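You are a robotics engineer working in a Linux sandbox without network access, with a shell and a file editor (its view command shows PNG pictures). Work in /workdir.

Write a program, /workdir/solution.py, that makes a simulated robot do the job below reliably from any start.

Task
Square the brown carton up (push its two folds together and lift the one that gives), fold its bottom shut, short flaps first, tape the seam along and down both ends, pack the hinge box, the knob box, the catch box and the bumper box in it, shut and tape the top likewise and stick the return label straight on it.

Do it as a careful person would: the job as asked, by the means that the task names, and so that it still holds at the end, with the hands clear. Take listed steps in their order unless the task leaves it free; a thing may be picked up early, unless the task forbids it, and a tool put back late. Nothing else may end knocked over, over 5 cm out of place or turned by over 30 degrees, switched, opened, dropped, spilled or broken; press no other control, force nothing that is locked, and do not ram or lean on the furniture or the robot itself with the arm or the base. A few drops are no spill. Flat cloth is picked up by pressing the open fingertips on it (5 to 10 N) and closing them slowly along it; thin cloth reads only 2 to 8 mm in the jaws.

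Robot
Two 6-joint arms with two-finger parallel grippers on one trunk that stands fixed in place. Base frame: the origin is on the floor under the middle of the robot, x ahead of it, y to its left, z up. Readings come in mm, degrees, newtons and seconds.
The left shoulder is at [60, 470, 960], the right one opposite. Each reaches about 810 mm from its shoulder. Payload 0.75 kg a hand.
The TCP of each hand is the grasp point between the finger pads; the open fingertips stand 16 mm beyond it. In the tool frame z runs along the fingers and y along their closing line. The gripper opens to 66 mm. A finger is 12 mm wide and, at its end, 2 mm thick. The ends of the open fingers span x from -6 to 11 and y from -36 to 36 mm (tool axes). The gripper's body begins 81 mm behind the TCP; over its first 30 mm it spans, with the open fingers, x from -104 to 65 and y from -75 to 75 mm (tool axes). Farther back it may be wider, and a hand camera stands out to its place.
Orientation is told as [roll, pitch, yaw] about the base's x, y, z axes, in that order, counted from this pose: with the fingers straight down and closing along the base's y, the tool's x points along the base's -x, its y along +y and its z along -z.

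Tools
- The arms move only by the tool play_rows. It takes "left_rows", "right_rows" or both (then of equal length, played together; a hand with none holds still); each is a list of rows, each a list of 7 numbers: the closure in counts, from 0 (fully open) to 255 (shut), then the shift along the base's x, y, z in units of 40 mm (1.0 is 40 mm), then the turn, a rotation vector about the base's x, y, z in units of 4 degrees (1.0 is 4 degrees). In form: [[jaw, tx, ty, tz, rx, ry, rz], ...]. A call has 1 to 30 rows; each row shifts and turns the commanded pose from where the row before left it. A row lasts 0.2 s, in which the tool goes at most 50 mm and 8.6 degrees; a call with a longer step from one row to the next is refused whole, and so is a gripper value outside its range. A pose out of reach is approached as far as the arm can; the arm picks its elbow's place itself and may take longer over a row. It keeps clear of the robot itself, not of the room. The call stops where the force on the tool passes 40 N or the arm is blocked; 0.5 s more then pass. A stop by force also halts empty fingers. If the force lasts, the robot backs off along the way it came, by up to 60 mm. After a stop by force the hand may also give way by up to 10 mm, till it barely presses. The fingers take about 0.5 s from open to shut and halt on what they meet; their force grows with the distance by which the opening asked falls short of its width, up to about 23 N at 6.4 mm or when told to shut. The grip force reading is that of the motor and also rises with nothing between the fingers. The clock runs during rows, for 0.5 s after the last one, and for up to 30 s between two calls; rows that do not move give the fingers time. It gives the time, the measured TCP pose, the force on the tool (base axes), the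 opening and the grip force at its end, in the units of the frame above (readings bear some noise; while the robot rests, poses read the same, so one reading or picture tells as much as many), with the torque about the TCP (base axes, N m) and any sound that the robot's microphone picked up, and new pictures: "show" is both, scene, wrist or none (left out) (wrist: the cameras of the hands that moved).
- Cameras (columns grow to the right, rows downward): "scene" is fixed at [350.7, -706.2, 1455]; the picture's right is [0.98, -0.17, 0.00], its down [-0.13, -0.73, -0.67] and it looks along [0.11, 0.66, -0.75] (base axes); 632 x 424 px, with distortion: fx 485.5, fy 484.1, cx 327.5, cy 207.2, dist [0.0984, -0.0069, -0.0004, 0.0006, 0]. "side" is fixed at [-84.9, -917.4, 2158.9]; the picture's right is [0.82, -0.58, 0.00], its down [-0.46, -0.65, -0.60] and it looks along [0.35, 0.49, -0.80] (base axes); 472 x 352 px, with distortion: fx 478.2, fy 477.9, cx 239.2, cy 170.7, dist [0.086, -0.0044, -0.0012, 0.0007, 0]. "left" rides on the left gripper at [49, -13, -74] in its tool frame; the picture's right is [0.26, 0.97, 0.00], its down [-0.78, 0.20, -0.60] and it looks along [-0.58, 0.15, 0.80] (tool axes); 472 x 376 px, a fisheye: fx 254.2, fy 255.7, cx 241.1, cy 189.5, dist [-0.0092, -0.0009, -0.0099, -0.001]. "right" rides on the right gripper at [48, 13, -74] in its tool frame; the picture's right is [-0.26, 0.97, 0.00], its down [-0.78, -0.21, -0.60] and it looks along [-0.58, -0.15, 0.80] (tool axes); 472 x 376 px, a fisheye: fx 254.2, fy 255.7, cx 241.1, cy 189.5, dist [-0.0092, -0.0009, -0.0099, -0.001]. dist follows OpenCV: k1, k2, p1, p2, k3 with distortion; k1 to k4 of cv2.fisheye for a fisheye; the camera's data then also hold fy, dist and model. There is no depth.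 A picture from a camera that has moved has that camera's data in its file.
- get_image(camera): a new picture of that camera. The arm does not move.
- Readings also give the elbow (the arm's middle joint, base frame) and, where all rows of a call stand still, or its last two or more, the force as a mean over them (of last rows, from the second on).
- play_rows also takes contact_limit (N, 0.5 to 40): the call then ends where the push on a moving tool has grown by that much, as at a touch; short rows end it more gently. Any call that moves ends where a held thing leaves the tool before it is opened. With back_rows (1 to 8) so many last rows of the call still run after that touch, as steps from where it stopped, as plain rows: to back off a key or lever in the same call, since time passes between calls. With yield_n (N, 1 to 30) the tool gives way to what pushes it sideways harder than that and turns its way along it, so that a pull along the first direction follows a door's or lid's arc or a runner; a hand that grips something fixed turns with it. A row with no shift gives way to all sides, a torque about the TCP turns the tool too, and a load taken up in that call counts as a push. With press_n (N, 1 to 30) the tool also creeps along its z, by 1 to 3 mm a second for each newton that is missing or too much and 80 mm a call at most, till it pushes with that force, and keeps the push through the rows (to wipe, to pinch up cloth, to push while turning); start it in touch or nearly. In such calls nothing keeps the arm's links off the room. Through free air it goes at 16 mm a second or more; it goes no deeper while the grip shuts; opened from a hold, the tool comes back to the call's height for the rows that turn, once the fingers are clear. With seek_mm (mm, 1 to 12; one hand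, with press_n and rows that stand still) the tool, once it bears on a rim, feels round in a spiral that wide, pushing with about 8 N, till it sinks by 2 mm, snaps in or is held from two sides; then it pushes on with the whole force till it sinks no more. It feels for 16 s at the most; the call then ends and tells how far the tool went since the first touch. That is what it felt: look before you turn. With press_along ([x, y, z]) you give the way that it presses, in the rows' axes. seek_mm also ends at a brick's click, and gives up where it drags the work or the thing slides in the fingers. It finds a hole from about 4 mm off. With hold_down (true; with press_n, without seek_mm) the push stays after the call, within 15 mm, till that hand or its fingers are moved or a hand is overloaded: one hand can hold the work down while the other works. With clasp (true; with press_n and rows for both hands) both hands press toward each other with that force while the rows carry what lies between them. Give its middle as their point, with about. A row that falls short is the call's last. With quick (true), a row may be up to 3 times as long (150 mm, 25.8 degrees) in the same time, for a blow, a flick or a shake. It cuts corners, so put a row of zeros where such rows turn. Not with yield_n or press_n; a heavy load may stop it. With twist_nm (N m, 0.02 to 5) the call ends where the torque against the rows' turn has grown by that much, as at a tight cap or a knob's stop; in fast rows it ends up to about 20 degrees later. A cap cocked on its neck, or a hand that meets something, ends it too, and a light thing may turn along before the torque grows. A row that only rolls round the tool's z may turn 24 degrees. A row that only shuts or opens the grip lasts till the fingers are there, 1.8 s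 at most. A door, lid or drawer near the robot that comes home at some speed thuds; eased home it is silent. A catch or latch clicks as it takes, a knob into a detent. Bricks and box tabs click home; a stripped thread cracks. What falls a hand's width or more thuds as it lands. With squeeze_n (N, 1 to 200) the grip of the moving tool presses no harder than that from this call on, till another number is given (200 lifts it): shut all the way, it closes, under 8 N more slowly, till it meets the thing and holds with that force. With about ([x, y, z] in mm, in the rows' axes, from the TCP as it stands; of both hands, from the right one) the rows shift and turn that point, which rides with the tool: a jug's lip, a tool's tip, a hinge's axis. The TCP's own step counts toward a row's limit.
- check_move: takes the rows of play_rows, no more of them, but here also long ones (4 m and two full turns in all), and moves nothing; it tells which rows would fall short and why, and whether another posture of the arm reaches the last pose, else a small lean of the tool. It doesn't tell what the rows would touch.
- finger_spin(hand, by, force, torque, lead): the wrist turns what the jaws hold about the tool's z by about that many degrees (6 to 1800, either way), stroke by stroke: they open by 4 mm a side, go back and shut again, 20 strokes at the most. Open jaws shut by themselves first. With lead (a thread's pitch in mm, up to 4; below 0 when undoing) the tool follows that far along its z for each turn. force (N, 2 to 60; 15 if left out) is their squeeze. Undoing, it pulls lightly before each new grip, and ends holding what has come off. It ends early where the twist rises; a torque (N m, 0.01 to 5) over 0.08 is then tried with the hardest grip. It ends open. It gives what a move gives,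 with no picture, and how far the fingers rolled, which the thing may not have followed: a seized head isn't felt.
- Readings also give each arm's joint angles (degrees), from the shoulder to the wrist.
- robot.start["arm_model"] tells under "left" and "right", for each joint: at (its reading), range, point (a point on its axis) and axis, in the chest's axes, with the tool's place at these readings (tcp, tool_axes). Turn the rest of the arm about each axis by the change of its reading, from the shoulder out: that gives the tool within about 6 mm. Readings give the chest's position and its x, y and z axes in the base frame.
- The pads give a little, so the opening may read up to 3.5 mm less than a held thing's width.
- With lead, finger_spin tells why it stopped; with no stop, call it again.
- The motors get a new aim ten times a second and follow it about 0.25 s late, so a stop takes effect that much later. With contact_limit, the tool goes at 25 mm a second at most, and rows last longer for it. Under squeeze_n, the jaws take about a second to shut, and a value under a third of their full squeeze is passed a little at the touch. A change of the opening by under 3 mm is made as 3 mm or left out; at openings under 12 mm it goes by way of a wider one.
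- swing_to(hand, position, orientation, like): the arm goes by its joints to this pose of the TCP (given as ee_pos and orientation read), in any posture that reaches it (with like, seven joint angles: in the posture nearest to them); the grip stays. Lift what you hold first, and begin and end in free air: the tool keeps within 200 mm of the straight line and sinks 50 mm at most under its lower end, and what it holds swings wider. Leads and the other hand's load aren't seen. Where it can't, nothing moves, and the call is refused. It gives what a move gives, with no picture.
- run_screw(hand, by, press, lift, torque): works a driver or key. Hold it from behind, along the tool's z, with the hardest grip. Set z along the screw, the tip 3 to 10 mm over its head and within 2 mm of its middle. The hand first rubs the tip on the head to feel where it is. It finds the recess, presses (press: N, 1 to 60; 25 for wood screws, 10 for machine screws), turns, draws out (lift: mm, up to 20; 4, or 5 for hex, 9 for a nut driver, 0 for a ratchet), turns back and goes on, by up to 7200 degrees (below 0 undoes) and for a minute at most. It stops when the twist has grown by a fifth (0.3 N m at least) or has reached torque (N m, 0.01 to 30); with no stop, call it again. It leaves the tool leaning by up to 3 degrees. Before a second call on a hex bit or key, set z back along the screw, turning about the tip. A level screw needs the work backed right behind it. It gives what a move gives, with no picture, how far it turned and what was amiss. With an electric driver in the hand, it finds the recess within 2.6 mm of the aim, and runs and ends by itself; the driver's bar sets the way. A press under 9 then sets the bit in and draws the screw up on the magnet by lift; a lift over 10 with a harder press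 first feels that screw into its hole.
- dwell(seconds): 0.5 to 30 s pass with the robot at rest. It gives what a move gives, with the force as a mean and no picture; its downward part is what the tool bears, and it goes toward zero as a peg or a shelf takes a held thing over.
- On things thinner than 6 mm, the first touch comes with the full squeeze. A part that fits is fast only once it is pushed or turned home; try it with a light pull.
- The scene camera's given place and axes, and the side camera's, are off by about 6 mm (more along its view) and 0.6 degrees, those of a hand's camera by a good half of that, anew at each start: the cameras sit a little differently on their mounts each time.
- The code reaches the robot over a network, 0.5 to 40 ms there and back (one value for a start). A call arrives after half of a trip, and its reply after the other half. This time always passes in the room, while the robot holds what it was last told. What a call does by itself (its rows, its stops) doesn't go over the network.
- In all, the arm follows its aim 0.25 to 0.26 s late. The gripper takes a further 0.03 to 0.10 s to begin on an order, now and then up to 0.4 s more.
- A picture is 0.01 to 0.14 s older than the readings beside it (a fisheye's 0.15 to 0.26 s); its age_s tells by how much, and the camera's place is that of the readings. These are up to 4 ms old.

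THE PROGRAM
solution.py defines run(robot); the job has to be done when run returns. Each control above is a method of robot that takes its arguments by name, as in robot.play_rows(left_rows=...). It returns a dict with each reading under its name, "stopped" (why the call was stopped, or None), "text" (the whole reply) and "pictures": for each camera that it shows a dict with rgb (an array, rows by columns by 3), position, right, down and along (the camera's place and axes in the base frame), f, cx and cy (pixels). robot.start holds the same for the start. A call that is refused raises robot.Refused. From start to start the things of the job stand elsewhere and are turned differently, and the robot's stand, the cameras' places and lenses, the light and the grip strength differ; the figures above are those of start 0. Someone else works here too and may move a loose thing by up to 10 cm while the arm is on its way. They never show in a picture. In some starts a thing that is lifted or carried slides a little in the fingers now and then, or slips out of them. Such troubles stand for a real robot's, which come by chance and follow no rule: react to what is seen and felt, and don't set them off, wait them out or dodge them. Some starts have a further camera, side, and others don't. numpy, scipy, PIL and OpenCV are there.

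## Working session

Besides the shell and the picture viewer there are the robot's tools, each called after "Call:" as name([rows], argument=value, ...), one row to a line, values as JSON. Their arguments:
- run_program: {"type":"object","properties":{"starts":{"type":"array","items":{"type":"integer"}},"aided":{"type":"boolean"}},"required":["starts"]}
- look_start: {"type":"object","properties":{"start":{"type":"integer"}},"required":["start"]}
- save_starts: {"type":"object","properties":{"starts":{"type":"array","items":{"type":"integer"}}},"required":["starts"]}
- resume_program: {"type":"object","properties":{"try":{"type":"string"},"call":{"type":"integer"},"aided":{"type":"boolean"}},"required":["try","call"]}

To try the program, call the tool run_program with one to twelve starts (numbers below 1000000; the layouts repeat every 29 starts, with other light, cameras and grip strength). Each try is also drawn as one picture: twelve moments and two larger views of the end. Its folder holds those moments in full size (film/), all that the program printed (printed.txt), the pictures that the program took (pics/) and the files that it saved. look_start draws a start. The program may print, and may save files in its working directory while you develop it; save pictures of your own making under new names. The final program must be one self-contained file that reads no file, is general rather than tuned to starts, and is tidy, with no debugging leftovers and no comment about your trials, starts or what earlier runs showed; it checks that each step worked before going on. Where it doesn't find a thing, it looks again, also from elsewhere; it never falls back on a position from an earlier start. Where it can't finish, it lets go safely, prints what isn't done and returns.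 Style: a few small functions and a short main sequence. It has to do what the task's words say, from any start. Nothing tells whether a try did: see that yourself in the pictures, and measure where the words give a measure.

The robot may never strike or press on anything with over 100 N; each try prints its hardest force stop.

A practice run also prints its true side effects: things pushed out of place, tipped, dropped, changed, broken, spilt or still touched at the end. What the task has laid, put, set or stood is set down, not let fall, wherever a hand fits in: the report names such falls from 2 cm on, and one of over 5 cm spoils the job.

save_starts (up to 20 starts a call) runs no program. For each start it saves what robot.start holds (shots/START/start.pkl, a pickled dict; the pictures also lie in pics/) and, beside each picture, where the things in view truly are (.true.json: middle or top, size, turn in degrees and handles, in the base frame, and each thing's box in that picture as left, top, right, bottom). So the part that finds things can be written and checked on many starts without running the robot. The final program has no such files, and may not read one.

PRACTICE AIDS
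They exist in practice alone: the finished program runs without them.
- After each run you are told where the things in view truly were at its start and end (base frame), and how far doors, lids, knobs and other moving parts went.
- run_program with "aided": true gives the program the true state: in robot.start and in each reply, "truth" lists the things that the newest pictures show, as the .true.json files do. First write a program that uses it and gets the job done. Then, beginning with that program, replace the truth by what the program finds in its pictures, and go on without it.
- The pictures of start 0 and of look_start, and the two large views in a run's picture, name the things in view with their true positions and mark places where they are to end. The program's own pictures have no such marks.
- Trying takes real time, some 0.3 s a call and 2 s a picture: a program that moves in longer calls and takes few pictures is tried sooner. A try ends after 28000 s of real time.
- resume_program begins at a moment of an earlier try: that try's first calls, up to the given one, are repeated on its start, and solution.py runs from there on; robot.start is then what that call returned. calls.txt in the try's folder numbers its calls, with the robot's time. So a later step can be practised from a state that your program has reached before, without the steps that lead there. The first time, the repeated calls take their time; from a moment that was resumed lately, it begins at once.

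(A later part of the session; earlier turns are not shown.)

View /workdir/v/a.png

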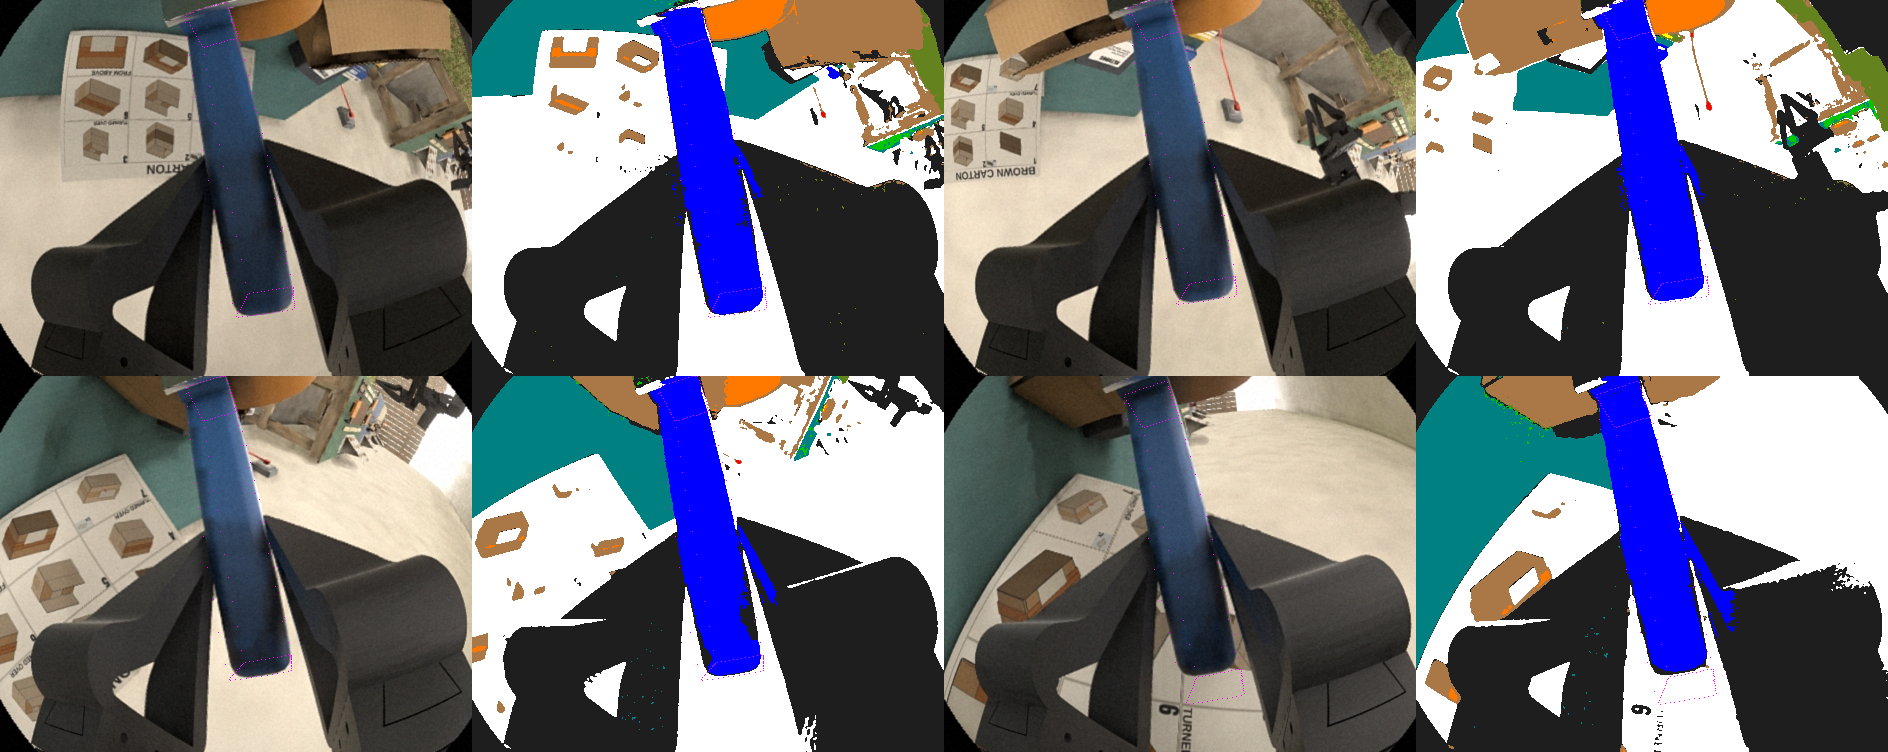

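```bash
cd /workdir; ls; wc -l s/*; cat mk.sh last.sh; ls e tries 2>/dev/null | tail -60
```

```text
P
P1
P2
P3
P4
__pycache__
base.py
d
e
exp
geo.py
last.sh
last_old.sh
mk.sh
mont.py
pics
runs
s
shots
solution.py
src
start0
t_a.py
t_cal.py
t_cal2.py
t_cal3.py
t_cl.py
t_cl2.py
t_col.py
t_col2.py
t_fit.py
t_g1.py
t_gun.py
t_id.py
t_id2.py
t_js.py
t_k.py
t_kin.py
t_kp.py
t_kp2.py
t_lag.py
t_lay.py
t_lay2.py
t_p1.py
t_p2.py
t_p3.py
t_p4.py
t_p5.py
t_p6.py
t_pack.py
t_pack2.py
t_s1.py
t_s2.py
t_shape.py
t_st.py
t_tape.py
t_tape2.py
t_truth.py
t_v1.py
t_view.py
v
vis.py
  184 s/1geo.py
  230 s/2see.py
  132 s/3rig.py
   98 s/4job.py
  143 s/5boxes.py
  103 s/6carton.py
  116 s/7flaps.py
   26 s/8tape.py
 1032 total
#!/bin/bash
# mk.sh e/X.py [try call]   (try: 068 or 068_start6)
cd /workdir; cat s/[0-9]*.py d/dev.py d/hooks.py "$1" > solution.py
if [ -n "$2" ]; then echo "RESUME = '$(base64 -w0 $(ls runs/$2*/ck_$3.bin | head -1))'" >> solution.py; fi
python3 -m py_compile solution.py
#!/bin/bash
# last.sh [n]: show the n last runs
cd /workdir; i=0; for D in $(ls -d runs/* | tail -${1:-1}); do i=$((i+1)); echo "== $D $(date +%T)"; [ -f $D/log.txt ] && cut -c1-${W:-190} $D/log.txt; grep -A12 Traceback $D/printed.txt | tail -8 | cut -c1-200; ln -sfn /workdir/$D/pics /workdir/P;  ln -sfn /workdir/$D/pics /workdir/P$i; done
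e:
a1.py
a2.py
a3.py
a4.py
a5.py
a6.py
a7.py
a8.py
```

```bash
cd /workdir; cat s/1geo.py s/3rig.py
```

```text
"""Erects, packs, tapes and labels the carton. Millimetres, degrees and newtons, in the base frame."""
import cv2
import numpy as np
from scipy.linalg import block_diag
from scipy.spatial.transform import Rotation

TABLE = 740.0
UP = np.array([0.0, 0.0, 1.0])
SHOULDER = {"left": np.array([60.0, 470.0, 960.0]), "right": np.array([60.0, -470.0, 960.0])}
STIFFNESS = np.array([78.0, 250, 227, 38, 70, 10])  # N m per radian, from the waist to the wrist
TIP = 16.0
OPEN, SHUT = 0, 255
BOXES = {"catch": (70, 44, 28), "bumper": (60, 40, 24), "hinge": (92, 50, 30), "knob": (78, 52, 40)}
BOX_PAINTS = {"catch": ("red", "white"), "bumper": ("yellow", "grass", "white"), "hinge": ("blue", "white"), "knob": ("green", "white")}
FOOTPRINT = np.array([(s, w, 0) for s in np.linspace(-0.5, 0.5, 7) for w in np.linspace(-0.5, 0.5, 5)])


class Failed(Exception):
    pass


# ---------------------------------------------------------------- geometry

def vec(*v):
    return np.array(v, float)


def unit(v):
    return np.asarray(v, float) / np.linalg.norm(v)


def sin(deg):
    return np.sin(np.radians(deg))


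def cos(deg):
    return np.cos(np.radians(deg))


def heading(deg):
    return vec(cos(deg), sin(deg), 0)


def bearing(v):
    return float(np.degrees(np.arctan2(v[1], v[0])))


def wrap(deg, about=0.0, period=360.0):
    return (deg - about + period / 2) % period - period / 2 + about


def spun(degrees):
    return cv2.Rodrigues(np.radians(degrees))[0]


def turn(axis, deg):
    return spun(unit(axis) * deg)


def rotvec(R):
    return Rotation.from_matrix(R).as_rotvec(degrees=True)


def tool(azimuth, tilt, roll=0.0):
    """Tool axes: the fingers lean from straight down by tilt towards azimuth, then roll about themselves."""
    return turn(UP, azimuth) @ turn((0, 1, 0), -tilt) @ np.diag([-1.0, 1, -1]) @ turn(UP, roll)


def at_tip(point, R, *jaw, aside=0.0):
    """The way point that puts the fingertips at a point; with aside, the upper fingertip that far from the middle (lower, if negative)."""
    return (point - TIP * R[:, 2] - np.sign(R[2, 1]) * aside * R[:, 1], R, *jaw)


def jaw_for(width):
    return int(round(SHUT * (1 - width / 66)))


class Frame:
    """A place on the table, and the size of what stands there. Its coordinates are s along u, w along v and z above the table."""

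    def __init__(self, x, y, yaw, size=(0, 0, 0)):
        self.c, self.yaw, self.u, self.v = vec(x, y, TABLE), yaw, heading(yaw), heading(yaw + 90)
        self.pose, self.size = vec(x, y, yaw), vec(*size)

    def at(self, s, w, z):
        return self.c + s * self.u + w * self.v + z * UP

    def of(self, p):
        return (p - self.c) @ np.array([self.u, self.v, UP]).T

    def moved(self, s, w, size=None):
        return Frame(*self.at(s, w, 0)[:2], self.yaw, self.size if size is None else size)

    def towards(self, other, share):
        return Frame(*(self.pose + share * (other.pose - self.pose)), self.size)

    def footprint(self):
        return self.c + FOOTPRINT * self.size @ np.array([self.u, self.v, UP])


def clearance(points, things):
    """How far the points keep from the nearest of some things; negative inside one."""
    gaps = [(abs(F.of(points)) - F.size * (0.5, 0.5, 1)).max(1).min() for F in things]
    return min(gaps, default=99)


def gap(F, things):
    return min(clearance(F.footprint(), things), *(clearance(thing.footprint(), [F]) for thing in things))


# ---------------------------------------------------------------- the arm

def joints(side, p, R):
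    """Waist, shoulder, elbow, forearm roll, wrist bend and wrist roll for a TCP pose; the arm is straight if it is too far."""
    w = p - 200 * R[:, 2] - SHOULDER[side]
    d = np.clip(np.linalg.norm(w), 60, 605.8)
    upper = np.degrees(np.arctan2(np.hypot(w[0], w[1]), w[2]) - np.arccos((305.9 ** 2 + d * d - 300 ** 2) / (2 * 305.9 * d)))
    fore = upper + 180 - np.degrees(np.arccos((305.9 ** 2 + 300 ** 2 - d * d) / (2 * 305.9 * 300)))
    M = tool(bearing(w), 180 - fore).T @ R
    return vec(bearing(w), upper - 11.3, fore - upper + 11.3, bearing(M[:, 2]), bearing((M[2, 2], np.hypot(*M[:2, 2]))), bearing((-M[2, 0], M[2, 1])))


def posed(side, q):
    """The TCP pose for these joint angles."""
    out, upper, fore = heading(q[0]), q[1] + 11.3, q[1] + q[2]
    wrist = SHOULDER[side] + 305.9 * (sin(upper) * out + cos(upper) * UP) + 300 * (sin(fore) * out + cos(fore) * UP)
    R = tool(q[0], 180 - fore) @ turn(UP, q[3]) @ turn((0, 1, 0), q[4]) @ turn(UP, q[5])
    return wrist + 200 * R[:, 2], R


def nudged(side, p, R, change):
    """The pose after the joints have turned a little."""
    q = joints(side, p, R)
    after, R = posed(side, q + change)
    return p + after - posed(side, q)[0], R


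def pushing(side, pose, force, point=None):
    """The way point at which the soft joints, held at the pose, push with this force at a point (the fingertips, if left out)."""
    p, R = pose[:2]
    lever = TIP * UP if point is None else (point - p) @ R
    ways = np.array([q + Q @ lever - p - R @ lever for q, Q in (nudged(side, p, R, e) for e in np.eye(6))])
    return (*nudged(side, p, R, ways @ force * 3.283 / STIFFNESS), *pose[2:])


def slack(side, p, R, *_):
    """The least that a pose leaves of the joints' ranges, the arm's reach and the way to its stand; negative where it can't be had."""
    q, reach = joints(side, p, R)[1:], 604 - np.linalg.norm(p - 200 * R[:, 2] - SHOULDER[side])
    stand = (p + BODY @ R.T - (195, 1e4, 855)).max(1).min()
    return min(*(q - (-99, -99, -168, 12, -168)), *((68, 175, 168, 122, 168) - q), reach, stand)


def ease(side, path):
    """The least slack along a path; negative where the wrist would have to flip."""
    flips = np.abs(np.diff([joints(side, *w[:2]) for w in path], axis=0)).max(initial=0) > 170
    return min(-50 if flips else 99, *(slack(side, *w) for w in path))


def lattice(x, y, z):
    return np.stack(np.meshgrid(*(np.linspace(a, b, 2 + int((b - a) / 14)) for a, b in (x, y, z))), -1).reshape(-1, 3)


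# Points of the hand behind its fingers, in tool axes: finger roots, rail, both cameras and wrist.
BODY = np.vstack([lattice((-37, 20), (-60, 60), (-75, -52)), lattice((-22, 22), (-75, 75), (-100, -75)), lattice((45, 65), (-26, 26), (-92, -72)),
                  lattice((-104, -55), (-21, 21), (-125, -80)), lattice((-28, 28), (-35, 35), (-215, -100))])
FINGERS = np.array([(x, side * (33 + thick * share), z) for z, thick in ((16, 2), (4, 7), (-8, 13), (-20, 18), (-35, 25))
                    for x in (-7, 11) for side in (-1, 1) for share in (0, 1)], float)
HAND = np.vstack([BODY, FINGERS])


def above(p, R, floor):
    """The pose, raised if need be till all of the hand is that high above the table."""
    return p + max(0, TABLE + floor - p[2] - (HAND @ R[2]).min()) * UP, R


def within_reach(side, p, R):
    """The pose, drawn towards the shoulder if it would stretch the arm."""
    w = p - 200 * R[:, 2] - SHOULDER[side]
    excess = np.hypot(*w[:2]) - np.sqrt(max(598 ** 2 - w[2] ** 2, 0))
    return p - max(excess, 0) * heading(bearing(w)), R


def cloud(p, R, *_):
    return p + HAND @ R.T


# ---------------------------------------------------------------- moving and looking

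class Hand:
    """One arm: its pose as read, the reading aimed at, and the command that should bring that reading about."""

    def __init__(self, name, calibration):
        self.name, self.calibration, self.jaw = name, calibration, OPEN

    def corrected(self, p, R, sign=1):
        return nudged(self.name, p, R, sign * self.calibration.of(self.name)[6:])

    @property
    def pose(self):
        return self.corrected(*self.reading)

    @property
    def aim(self):
        return self.corrected(*self.target)

    def tip(self, aside=0.0):
        p, R = self.pose
        return p + TIP * R[:, 2] + np.sign(R[2, 1]) * aside * R[:, 1]

    def read(self, reply, anew):
        R = Rotation.from_euler("xyz", reply[self.name + "_orientation"], degrees=True).as_matrix() @ tool(0, 0)
        self.reading, self.width = (vec(*reply[self.name + "_ee_pos"]), R), reply[self.name + "_gripper_width"]
        self.force = vec(*reply[self.name + "_contact_force"])
        if anew:
            self.target, self.drift = self.reading, np.zeros(3)
            self.command = self.lead(*self.aim, self.jaw)

    def trim(self):
        """In free air, what the hand is off its aim goes into the next command."""
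        self.command = (self.command[0] + self.reading[0] - self.target[0], *self.command[1:])

    def lead(self, p, R, jaw):
        """Makes the pose the hand's aim, and gives the command that allows for the joints' errors, sag and friction."""
        before, self.target, self.jaw = joints(self.name, *self.target), self.corrected(p, R, -1), jaw
        q = joints(self.name, *self.target)
        self.drift = np.clip(self.drift + (q - before)[:3] / 0.15, -1, 1)
        load = 6.6 * sin(q[1] + 11.3) + 4.0 * sin(q[1] + q[2])
        extra = vec(0.1, 0.28 + 0.06 * load, 0.42) * self.drift - vec(0, 0.25 + 0.11 * load, 0.45)
        return (*nudged(self.name, *self.target, np.r_[extra, 0, 0, 0]), jaw)


def split(poses, goals, length, angle):
    """Steps from the poses to the goals, as many for every hand, within a length, an angle and what shoulder and elbow do with ease."""
    n = 1
    for h in goals:
        (p, R), (p1, R1) = poses[h][:2], goals[h][:2]
        a, b = joints(h.name, p, R), joints(h.name, p1, R1)
        n = int(np.ceil(max(n, np.linalg.norm(p1 - p) / length, np.linalg.norm(rotvec(R1 @ R.T)) / angle,
                            abs(b[1] - a[1]) / np.interp(b[1], (25, 55), (7, 4)), abs(b[2] - a[2]) / 9)))
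    between = lambda a, b, k: (a[0] + k * (b[0] - a[0]), spun(k * rotvec(b[1] @ a[1].T)) @ a[1], b[2])
    return [{h: between(poses[h], goals[h], k / n) for h in goals} for k in range(1, n + 1)]


def flight(hand, goal, floor):
    """Way points that rise, cross joint by joint with all of the hand above the floor height, and come down on the goal."""
    lifted = lambda pose: within_reach(hand.name, *above(*pose[:2], floor))
    a, b = (joints(hand.name, *lifted(pose)) for pose in (hand.aim, goal))
    way = [lifted(posed(hand.name, a + (b - a) * k)) for k in np.linspace(0, 1, 7)]
    return way[:1] + [(*pose, *goal[2:]) for pose in way[1:]] + [goal]


class Rig:
    """The two arms and the cameras."""

    def __init__(self, robot):
        self.robot, self.calibration = robot, Calibration()
        self.left, self.right = self.hands = Hand("left", self.calibration), Hand("right", self.calibration)
        self.note(robot.start, True)
        self.first = [self.view(*item) for item in robot.start["pictures"].items()]
        self.fixed = [view.camera for view in self.first if not view.read]

    def note(self, reply, anew=False):
        for hand in self.hands:
            hand.read(reply, anew)

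    def view(self, camera, data):
        return View(camera, data, self.calibration, {hand.name: hand.reading for hand in self.hands}.get(camera))

    def look(self, *cameras):
        return [self.view(name, self.robot.get_image(camera=name)["pictures"][name]) for name in cameras]

    def move(self, paths, speed=150.0, spin=35.0, rest=0, **options):
        """The hands go through their way points (TCP, axes[, jaw]) together."""
        paths = {h: [path] if isinstance(path, tuple) else path for h, path in paths.items()}
        steps = [{h: h.command for h in paths}]
        for i in range(max(map(len, paths.values()))):
            goals = {h: (*path[min(i, len(path) - 1)], h.jaw)[:3] for h, path in paths.items()}
            for step in split({h: h.aim for h in paths}, goals, 0.2 * speed, 0.2 * spin):
                steps += split(steps[-1], {h: h.lead(*step[h]) for h in paths}, 49.0, 8.4)
        steps += steps[-1:] * rest
        for first in range(0, len(steps) - 1, 30):
            part, rows = steps[first:first + 31], {}
            for h in paths:
                poses, h.command = [step[h] for step in part], part[-1][h]
                rows[h.name + "_rows"] = [[int(b[2]), *((b[0] - a[0]) / 40).tolist(), *(rotvec(b[1] @ a[1].T) / 4).tolist()]
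                                          for a, b in zip(poses, poses[1:])]
            reply = self.robot.play_rows(**rows, **options)
            stop = reply["stopped"] or ("out of reach" if "out of reach" in reply["text"] else None)
            self.note(reply, bool(stop))
            if stop:
                raise Failed(f"a move was stopped: {stop}")

    def settle(self, paths, speed=150.0, spin=35.0):
        """A move that comes to rest in free air."""
        self.move(paths, speed, spin, rest=2)
        for hand in paths:
            hand.trim()

    def fly(self, goals, floor=195):
        self.settle({h: flight(h, goal, floor) for h, goal in goals.items()}, 220, 42)

    def shift(self, hand, by, **options):
        p, R = hand.aim
        self.move({hand: (p + by, R)}, **options)

    def grip(self, hand, jaw, rest=2, **options):
        self.move({hand: (*hand.aim, jaw)}, rest=rest, **options)

    def wait(self, seconds):
        self.note(self.robot.dwell(seconds=seconds))


def gaze(target, distance, azimuth, tilt, roll=0.0):
    """The hand's pose that has a target well in view of its camera, beside the fingers."""
    R = tool(azimuth, tilt, roll)
    return target - R @ vec(48 - distance * sin(15), 0, distance * cos(15) - 74), R
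```

```bash
cd /workdir; cat s/2see.py s/4job.py
```

```text
# ---------------------------------------------------------------- pictures

# Each paint's typical log(red / green) and log(blue / green), once the picture is balanced on the table's colour.
PAINTS = {"table": [(-.29, 0), (-.21, -.01)], "dark": [(0, 0), (-.06, .08), (.05, -.09)], "card": [(.19, -.28), (.26, -.41)],
          "orange": [(.4, -.53), (.42, -.8)], "yellow": [(.21, -.95), (.18, -.68)], "red": [(.7, -.08)], "blue": [(-.4, .42), (-.22, .3)],
          "green": [(-.47, -.35), (-.28, -.2)], "grass": [(0, -.33), (-.03, -.6), (-.04, -.82), (.08, -.48)], "white": []}
CAMERAS = ("left", "right", "scene", "side")


class Calibration:
    """For each camera, the error of its mounting (shift, turn) and the zero errors of the six joints that carry it."""

    def __init__(self):
        self.errors, self.balance = np.zeros((4, 12)), {}
        on_hand, fixed = [2.5] * 3 + [0.3] * 3 + [1, 0.8, 1, 2.5, 2, 2.5], [5] * 3 + [0.5] * 3 + [1] * 6
        self.trust = np.diag(vec(*on_hand * 2, *fixed * 2) ** -2)

    def of(self, camera):
        return self.errors[CAMERAS.index(camera)]


def paint_map(rgb, camera, balances):
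    """The index of each pixel's paint."""
    level = np.log(cv2.GaussianBlur(rgb, (0, 0), 0.7) + 4)
    tone = np.dstack([level[..., 0] - level[..., 1], level[..., 2] - level[..., 1], level.mean(-1)])
    table = tone[(tone[..., 0] < -0.17) & (abs(tone[..., 1]) < 0.16) & (tone[..., 2] > 3.8)]
    if len(table) > 6000:
        balances[camera] = np.median(table, axis=0) + (0.29, 0, 0)
    tone -= balances.get(camera, vec(0, 0, 4.7))
    kinds, samples = zip(*[(i, s) for i, paint in enumerate(PAINTS.values()) for s in paint])
    paint = np.uint8(kinds)[np.argmin([(tone[..., 0] - a) ** 2 + (tone[..., 1] - b) ** 2 for a, b in samples], axis=0)]
    paint[(paint == 1) & (tone[..., 2] > 0.05)] = len(PAINTS) - 1
    paint[rgb.max(-1) < 22] = 1
    return paint


class View:
    """A picture and its camera, which is fixed or rides on a hand whose pose was read."""

    def __init__(self, camera, data, calibration, read=None):
        self.camera, self.data, self.calibration, self.read = camera, data, calibration, read
        self.rgb = np.float32(data["rgb"])
        self.paint = paint_map(self.rgb, camera, calibration.balance)
        p, R = read or (np.zeros(3), np.eye(3))
        self.mount = (data["position"] - p) @ R, R.T @ np.column_stack([data[k] for k in ("right", "down", "along")])

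    def shows(self, paints, hiding=("dark",)):
        """1 where the picture has one of the paints, 0 where something may hide them, else -1."""
        return np.float32([1 if name in paints else 0 if name in hiding else -1 for name in PAINTS])[self.paint]

    def place(self, errors=None):
        errors = self.calibration.of(self.camera) if errors is None else errors
        p, R = nudged(self.camera, *self.read, errors[6:]) if self.read else (np.zeros(3), np.eye(3))
        return p + R @ (self.mount[0] + errors[:3]), R @ self.mount[1] @ spun(errors[3:6])

    def pixels(self, points, errors=None):
        origin, axes = self.place(errors)
        x, y, z = np.moveaxis((points - origin) @ axes, -1, 0)
        k = self.data["dist"]
        if self.data["model"] == "fisheye":
            r = np.hypot(x, y) + 1e-9
            angle = np.arctan2(r, z)
            scale = angle / r * np.polyval([*k[3::-1], 1], np.minimum(angle, 1.2) ** 2)
        else:
            z = np.maximum(z, 1)
            scale = np.polyval([k[4], k[1], k[0], 1], np.minimum((x * x + y * y) / z / z, 1.5)) / z
        return np.stack([self.data["f"] * x * scale + self.data["cx"], self.data["fy"] * y * scale + self.data["cy"]], -1)


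def sample(image, pixels, smooth=cv2.INTER_NEAREST):
    return cv2.remap(image, np.float32(pixels), None, smooth)


def rim(faces, count=12):
    """Points round each four-cornered face."""
    return faces[:, :, None] + (np.arange(count) + 0.5)[:, None] / count * (np.roll(faces, -1, 1) - faces)[:, :, None]


def cover(view, pixels):
    mask = np.zeros(view.paint.shape, np.uint8)
    for face in pixels:
        cv2.fillPoly(mask, [np.int32(8 * np.clip(face.reshape(-1, 2), -3000, 3000))], 1, shift=3)
    return mask


def match(view, evidence, pixels, reach):
    """The points of a thing's outline that have an edge of the picture within reach: their numbers, normals, edge places and
    weights. Last, how much outline lies on an edge, and how much is in plain sight."""
    mask, along = cover(view, pixels), np.gradient(pixels, axis=2).reshape(-1, 2)
    pixels, step = pixels.reshape(-1, 2), np.linalg.norm(along, axis=1)
    normal = along[:, ::-1] * (1, -1) / (step[:, None] + 1e-9)
    outward = np.diff(np.int8(sample(mask, pixels[:, None] + vec(2.5, -2.5)[:, None] * normal[:, None])))[:, 0]
    which = np.flatnonzero(outward * (pixels > 4).all(1) * (pixels < vec(*mask.shape[::-1]) - 5).all(1))
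    if not len(which):
        return which, normal[which], pixels[which], step[which], np.zeros(2)
    normal, offsets = normal[which] * outward[which, None], np.arange(-reach - 4.0, reach + 5)
    lines = pixels[which, None] + offsets[:, None] * normal[:, None]
    seen = sample(evidence, lines)
    edge = cv2.filter2D(seen, -1, vec(1, 1, 1, 0, 0, 0, -1, -1, -1)[None] / 6) > 0.8
    nearest = offsets[np.argmin(np.where(edge, abs(offsets), 99), axis=1)]
    slope = np.linalg.norm(np.gradient(sample(view.rgb, lines, cv2.INTER_LINEAR), axis=1), axis=2)
    weight = slope ** 4 * edge * (abs(offsets - nearest[:, None]) < 4) + 1e-9
    shift, found, share = weight @ offsets / weight.sum(1), edge.any(1), np.minimum(step[which], 12) / 12
    agrees = found & (abs(shift) < 2.5)
    plain = agrees | (seen[:, [reach, -reach - 1]] != 0).all(1)
    return which[found], normal[found], (pixels[which] + shift[:, None] * normal)[found], share[found], vec(share @ agrees, share @ plain)


def slopes_of(view, outlines, errors, found):
    """How far each matched point misses its edge, and how that changes with the shape's parameters and the camera's errors."""
    which, normal, edges = found[:3]
    miss = lambda points, errors: ((view.pixels(points.reshape(-1, 3)[which], errors) - edges) * normal).sum(1)
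    base = miss(outlines[0], errors)
    changed = [miss(points, errors) for points in outlines[1:]] + [miss(outlines[0], errors + 0.01 * e) for e in np.eye(12)]
    return base, (np.array(changed) - base).T / 0.01


class Fit:
    """A shape's parameters, fitted to its outline in some views together with the calibration and a little play in each view."""

    def __init__(self, shape, guess, doubt, views, evidence, reaches=(30, 22, 14, 8, 5, 5)):
        self.calibration, n = views[0].calibration, len(guess)
        prior = np.r_[guess, self.calibration.errors.ravel(), np.zeros(6 * len(views))]
        trust = block_diag(np.diag((vec(*doubt) + 1e-3) ** -2), self.calibration.trust, np.diag(np.tile([1.0] * 3 + [16] * 3, len(views))))
        spread = np.zeros((len(views), 12, len(prior)))
        for i, view in enumerate(views):
            spread[i, :, n + 12 * CAMERAS.index(view.camera):][:, :12] = np.eye(12)
            spread[i, :6, n + 48 + 6 * i:][:, :6] = np.eye(6)
        x = prior.copy()
        for reach in reaches:
            outlines = [rim(shape(*x[:n] + 0.01 * e)) for e in np.eye(n + 1, n, -1)]
            found = [match(view, seen, view.pixels(outlines[0], to @ x), reach) for view, seen, to in zip(views, evidence, spread)]
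            parts = [slopes_of(view, outlines, to @ x, f) for view, to, f in zip(views, spread, found)]
            slopes = np.vstack([s @ np.vstack([np.eye(n, len(x)), to]) for (_, s), to in zip(parts, spread)])
            base, share, step = np.concatenate([b for b, _ in parts]), np.concatenate([f[3] for f in found]), np.zeros(len(x))
            for _ in range(6):
                weighted = slopes.T * share / 6 / (1 + ((base + slopes @ step) / (0.3 * reach)) ** 2) ** 2
                step = -np.linalg.solve(weighted @ slopes + trust, weighted @ base + trust @ (x - prior))
            x += step
        covariance = np.linalg.inv(weighted @ slopes + trust)
        self.values, self.doubt = x[:n], np.sqrt(np.diag(covariance))[:n]
        self.errors, self.covariance = x[n:n + 48].reshape(4, 12), covariance[n:n + 48, n:n + 48]
        self.agreed, self.plain = sum(f[4] for f in found)
        self.score, self.share = 2 * self.agreed - self.plain, self.agreed / (self.plain + 1)

    def learn(self):
        self.calibration.errors, self.calibration.trust = self.errors, np.linalg.inv(self.covariance)


def scan(shape, guess, span, turns, views, evidence, cell=5):
    """Likely poses of a shape, best first: its shadow as cast from each camera is slid over that picture's plan of the table."""
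    faces = shape(*guess)
    level, half = faces[..., 2].mean(), int(1.6 * abs(faces[..., :2] - guess[:2]).max() / cell) + 4
    steps = cell * np.arange(-(span // cell) - half, span // cell + half + 1)
    grid = np.dstack(np.broadcast_arrays(guess[0] + steps, guess[1] + steps[:, None], level))
    plans, found = [sample(seen, view.pixels(grid)) for view, seen in zip(views, evidence)], []
    for by in turns:
        pose, score = guess + by * np.eye(len(guess))[2], 0
        faces = shape(*pose)
        for view, plan in zip(views, plans):
            eye, mask = view.place()[0], np.zeros((2 * half + 1,) * 2, np.float32)
            shadow = eye + (faces - eye) * (eye[2] - level) / np.maximum(eye[2] - faces[..., 2:], 20)
            for face in (shadow[..., :2] - guess[:2]) / cell + half:
                cv2.fillPoly(mask, [np.int32(8 * face)], 1, shift=3)
            score = score + cv2.matchTemplate(plan, 2 * mask - cv2.dilate(mask, np.ones((7, 7))), cv2.TM_CCORR)
        _, best, _, place = cv2.minMaxLoc(score)
        pose[:2] += cell * (vec(*place) - span // cell)
        found.append((best, pose))
    return [pose for _, pose in sorted(found, key=lambda f: -f[0])]


def find(shape, paints, guess, views, span, turns, doubt=(), hiding=("dark",), reaches=(14, 10, 7, 5, 5), tries=2):
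    """The best fit of a shape of these paints within span of the guess."""
    starts = scan(shape, vec(*guess), span, turns, views, [view.shows(paints[:1], (*hiding, *paints)) for view in views])
    evidence = [view.shows(paints, hiding) for view in views]
    return max((Fit(shape, pose, (30, 30, 20, *doubt), views, evidence, reaches) for pose in starts[:tries]), key=lambda fit: fit.score)


# ---------------------------------------------------------------- the things' shapes

def block(F, s, w, z):
    """The six faces of a block that spans these ranges in a frame."""
    corners = np.array([F.at(a, b, c) for a in s for b in w for c in z])
    return corners[[[0, 1, 3, 2], [4, 5, 7, 6], [0, 1, 5, 4], [2, 3, 7, 6], [0, 2, 6, 4], [1, 3, 7, 5]]]


def box_shape(length, width, height):
    return lambda x, y, yaw, z=0.0: block(Frame(x, y, yaw), (-length / 2, length / 2), (-width / 2, width / 2), (z, z + height))


def flat_carton(x, y, yaw):
    F = Frame(x, y, yaw)
    return np.concatenate([block(F, (-186, 35), (-127, 127), (0, 4)), block(F, (35, 186), (-123, 123), (2, 6)),
                           block(F, (-186, -35), (-123, 123), (6, 10)), block(F, (-35, 186), (-127, 127), (9, 12.5))])


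def lying_carton(x, y, yaw, angle, end):
    """The carton on its front wall, with its short walls raised by an angle and its far end at w = end."""
    F = Frame(x, y, yaw)
    ring = [(-113 + 226 * i + 155 * k * cos(angle), 157 * k * sin(angle)) for i, k in ((0, 0), (1, 0), (1, 1), (0, 1))]
    walls = [[F.at(s, w, z) for (s, z), w in ((a, end), (b, end), (b, -126), (a, -126))] for a, b in zip(ring, ring[1:] + ring[:1])]
    return np.array(walls + [[F.at(s, end, z) for s, z in ring]] * int(end < 100))


def upright_carton(x, y, yaw, skew, top, near, far, ends):
    """The carton with the rim of its walls at the height top, and its upper flaps folded in by these angles."""
    F = Frame(x, y, yaw)
    F.v = heading(yaw + 90 + skew)
    faces = [*block(F, (-113.5, 113.5), (-78.5, 78.5), (0, top))]
    for side, angle in ((-1, near), (1, far)):
        w, z = side * (77.5 - 76 * sin(angle)), top + 1 + 76 * cos(angle)
        faces.append([F.at(-110, side * 77.5, top), F.at(110, side * 77.5, top), F.at(110, w, z), F.at(-110, w, z)])
        s, z = side * (112.5 - 76 * sin(ends)), top - 3 + 76 * cos(ends)
        faces.append([F.at(side * 112.5, -74, top - 3), F.at(side * 112.5, 74, top - 3), F.at(s, 74, z), F.at(s, -74, z)])
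    return np.array(faces)


def label_shape(x, y, yaw):
    return block(Frame(x, y, yaw), (-38, 38), (-57, 57), (75, 75))[5:]


# The tape gun's blue handle and hub, from the middle of its roller, in the axes that it has lying on the table.
GUN = np.concatenate([block(Frame(0, 0, 0), (-296.5, -166.5), (23, 43.6), (-15.5, 13.5)) - TABLE * UP,
                      [[(38 * cos(a + b) - 107, 38 * sin(a + b) + 59.5, 24) for b in (0, 30, 180, 210)] for a in range(0, 180, 30)]])


def lying_gun(x, y, yaw):
    return Frame(x, y, yaw).at(141.5, -51, 30) + GUN @ turn(UP, yaw).T


# ---------------------------------------------------------------- finding the things

# Pairs of looks at the table, for the left and the right hand: target x and y, distance, azimuth, tilt and roll.
SURVEY = [((600, 170, 340, -25, 12, 0), (450, 0, 380, 65, 32, -20)), ((430, 200, 360, -5, 15, -30), (440, -170, 360, 40, 8, 35)),
          ((430, -20, 370, -85, 22, -35), (470, -330, 380, -20, 20, -35)), ((440, -160, 380, -45, 32, 20), (520, -520, 400, -5, 0, 0))]
HOME = {"left": (vec(340, 300, 1020), tool(-35, 15)), "right": (vec(340, -380, 1020), tool(35, 15))}


class Job(Rig):
    """The robot, and what is known of the things on the table."""

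    def __init__(self, robot):
        super().__init__(robot)
        self.boxes, self.carton, self.gun, self.feeder, self.table = {}, None, None, None, None

    def things(self, *but):
        return [F for F in (*self.boxes.values(), self.carton, self.gun, self.feeder) if F not in but]

    def inside(self, points):
        """How far the points keep from the table's edge."""
        return min(cv2.pointPolygonTest(self.table, tuple(p[:2]), True) for p in points)

    def park(self, *hands):
        away = {h: (*HOME[h.name], OPEN) for h in hands if np.linalg.norm(h.aim[0] - HOME[h.name][0]) > 5}
        if away:
            self.fly(away)

    def look_round(self, aside=0.0):
        views = []
        for pair in SURVEY:
            self.fly({h: (*above(*gaze(vec(x, y + aside, TABLE), *rest), 195), OPEN) for h, (x, y, *rest) in zip(self.hands, pair)})
            views += self.look("left", "right")
        return views + self.look(*self.fixed)


def sure(fit, share=0.7, least=15):
    return fit.share > share and fit.agreed > least


def find_flat(views, near=None):
    guess, span = ((450, -250, -85), 300) if near is None else (near.pose, 130)
    fit = find(flat_carton, ["card"], guess, views, span, range(-45, 46, 10), reaches=(40, 30, 22, 14, 8, 5, 5))
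    if sure(fit, 0.75, 80):
        fit.learn()
        return Frame(*fit.values, (372, 254, 13))


def find_box(name, views, near=None):
    """A box as it lies: on its bottom or, after a fall, on a side or an end."""
    length, width, height = BOXES[name]
    guess, span = ((450, 60, 0), 340) if near is None else (near.pose, 130)
    best = None
    for size in ((length, width, height), (length, height, width), (width, height, length)):
        fit = find(box_shape(*size), BOX_PAINTS[name], guess, views, span, range(0, 180, 20))
        if best is None or fit.score > best[0].score:
            best = fit, size
        if sure(fit, 0.85):
            break
    if sure(best[0]):
        if len(views) > 2:
            best[0].learn()
        return Frame(*best[0].values, best[1])


def find_gun(views, near=None):
    guess, span = ((500, -560, 15), 260) if near is None else (near.pose, 130)
    fit = find(lying_gun, ["blue"], guess, views, span, range(-72, 73, 12))
    if sure(fit):
        return Frame(*fit.values, (307, 125, 58))


def find_feeder(views, near=None):
    guess, span = ((600, 170, -90), 260) if near is None else (near.moved(0, -26).pose, 130)
    fit = find(label_shape, ["white"], guess, views, span, range(-45, 46, 15), hiding=())
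    if sure(fit, 0.3, 20):
        return Frame(*fit.values).moved(0, 26, (120, 122, 75))


def find_table(views):
    """The outline of the table's top."""
    grid = np.dstack([*np.mgrid[150:800:5, -900:600:5], np.full((130, 300), TABLE)])
    seen = sum(sample(view.shows(["table"]), view.pixels(grid)) > 0 for view in views)
    return cv2.convexHull(np.float32(grid[cv2.morphologyEx(np.uint8(seen > 1), cv2.MORPH_OPEN, np.ones((7, 7))) > 0][:, :2]))


def survey(job):
    """Looks the table over with both hands, which also calibrates them, till everything is found."""
    for aside in (0, 60, -60):
        views = job.look_round(aside) + [view for view in job.first if view.read and not aside]
        job.carton = find_flat(views)
        job.boxes = {name: find_box(name, views) for name in BOXES}
        job.carton, job.gun, job.feeder = find_flat(views, job.carton), find_gun(views), find_feeder(views)
        if None not in job.things():
            job.table = find_table(views)
            return
    raise Failed("not all things were found on the table")
```

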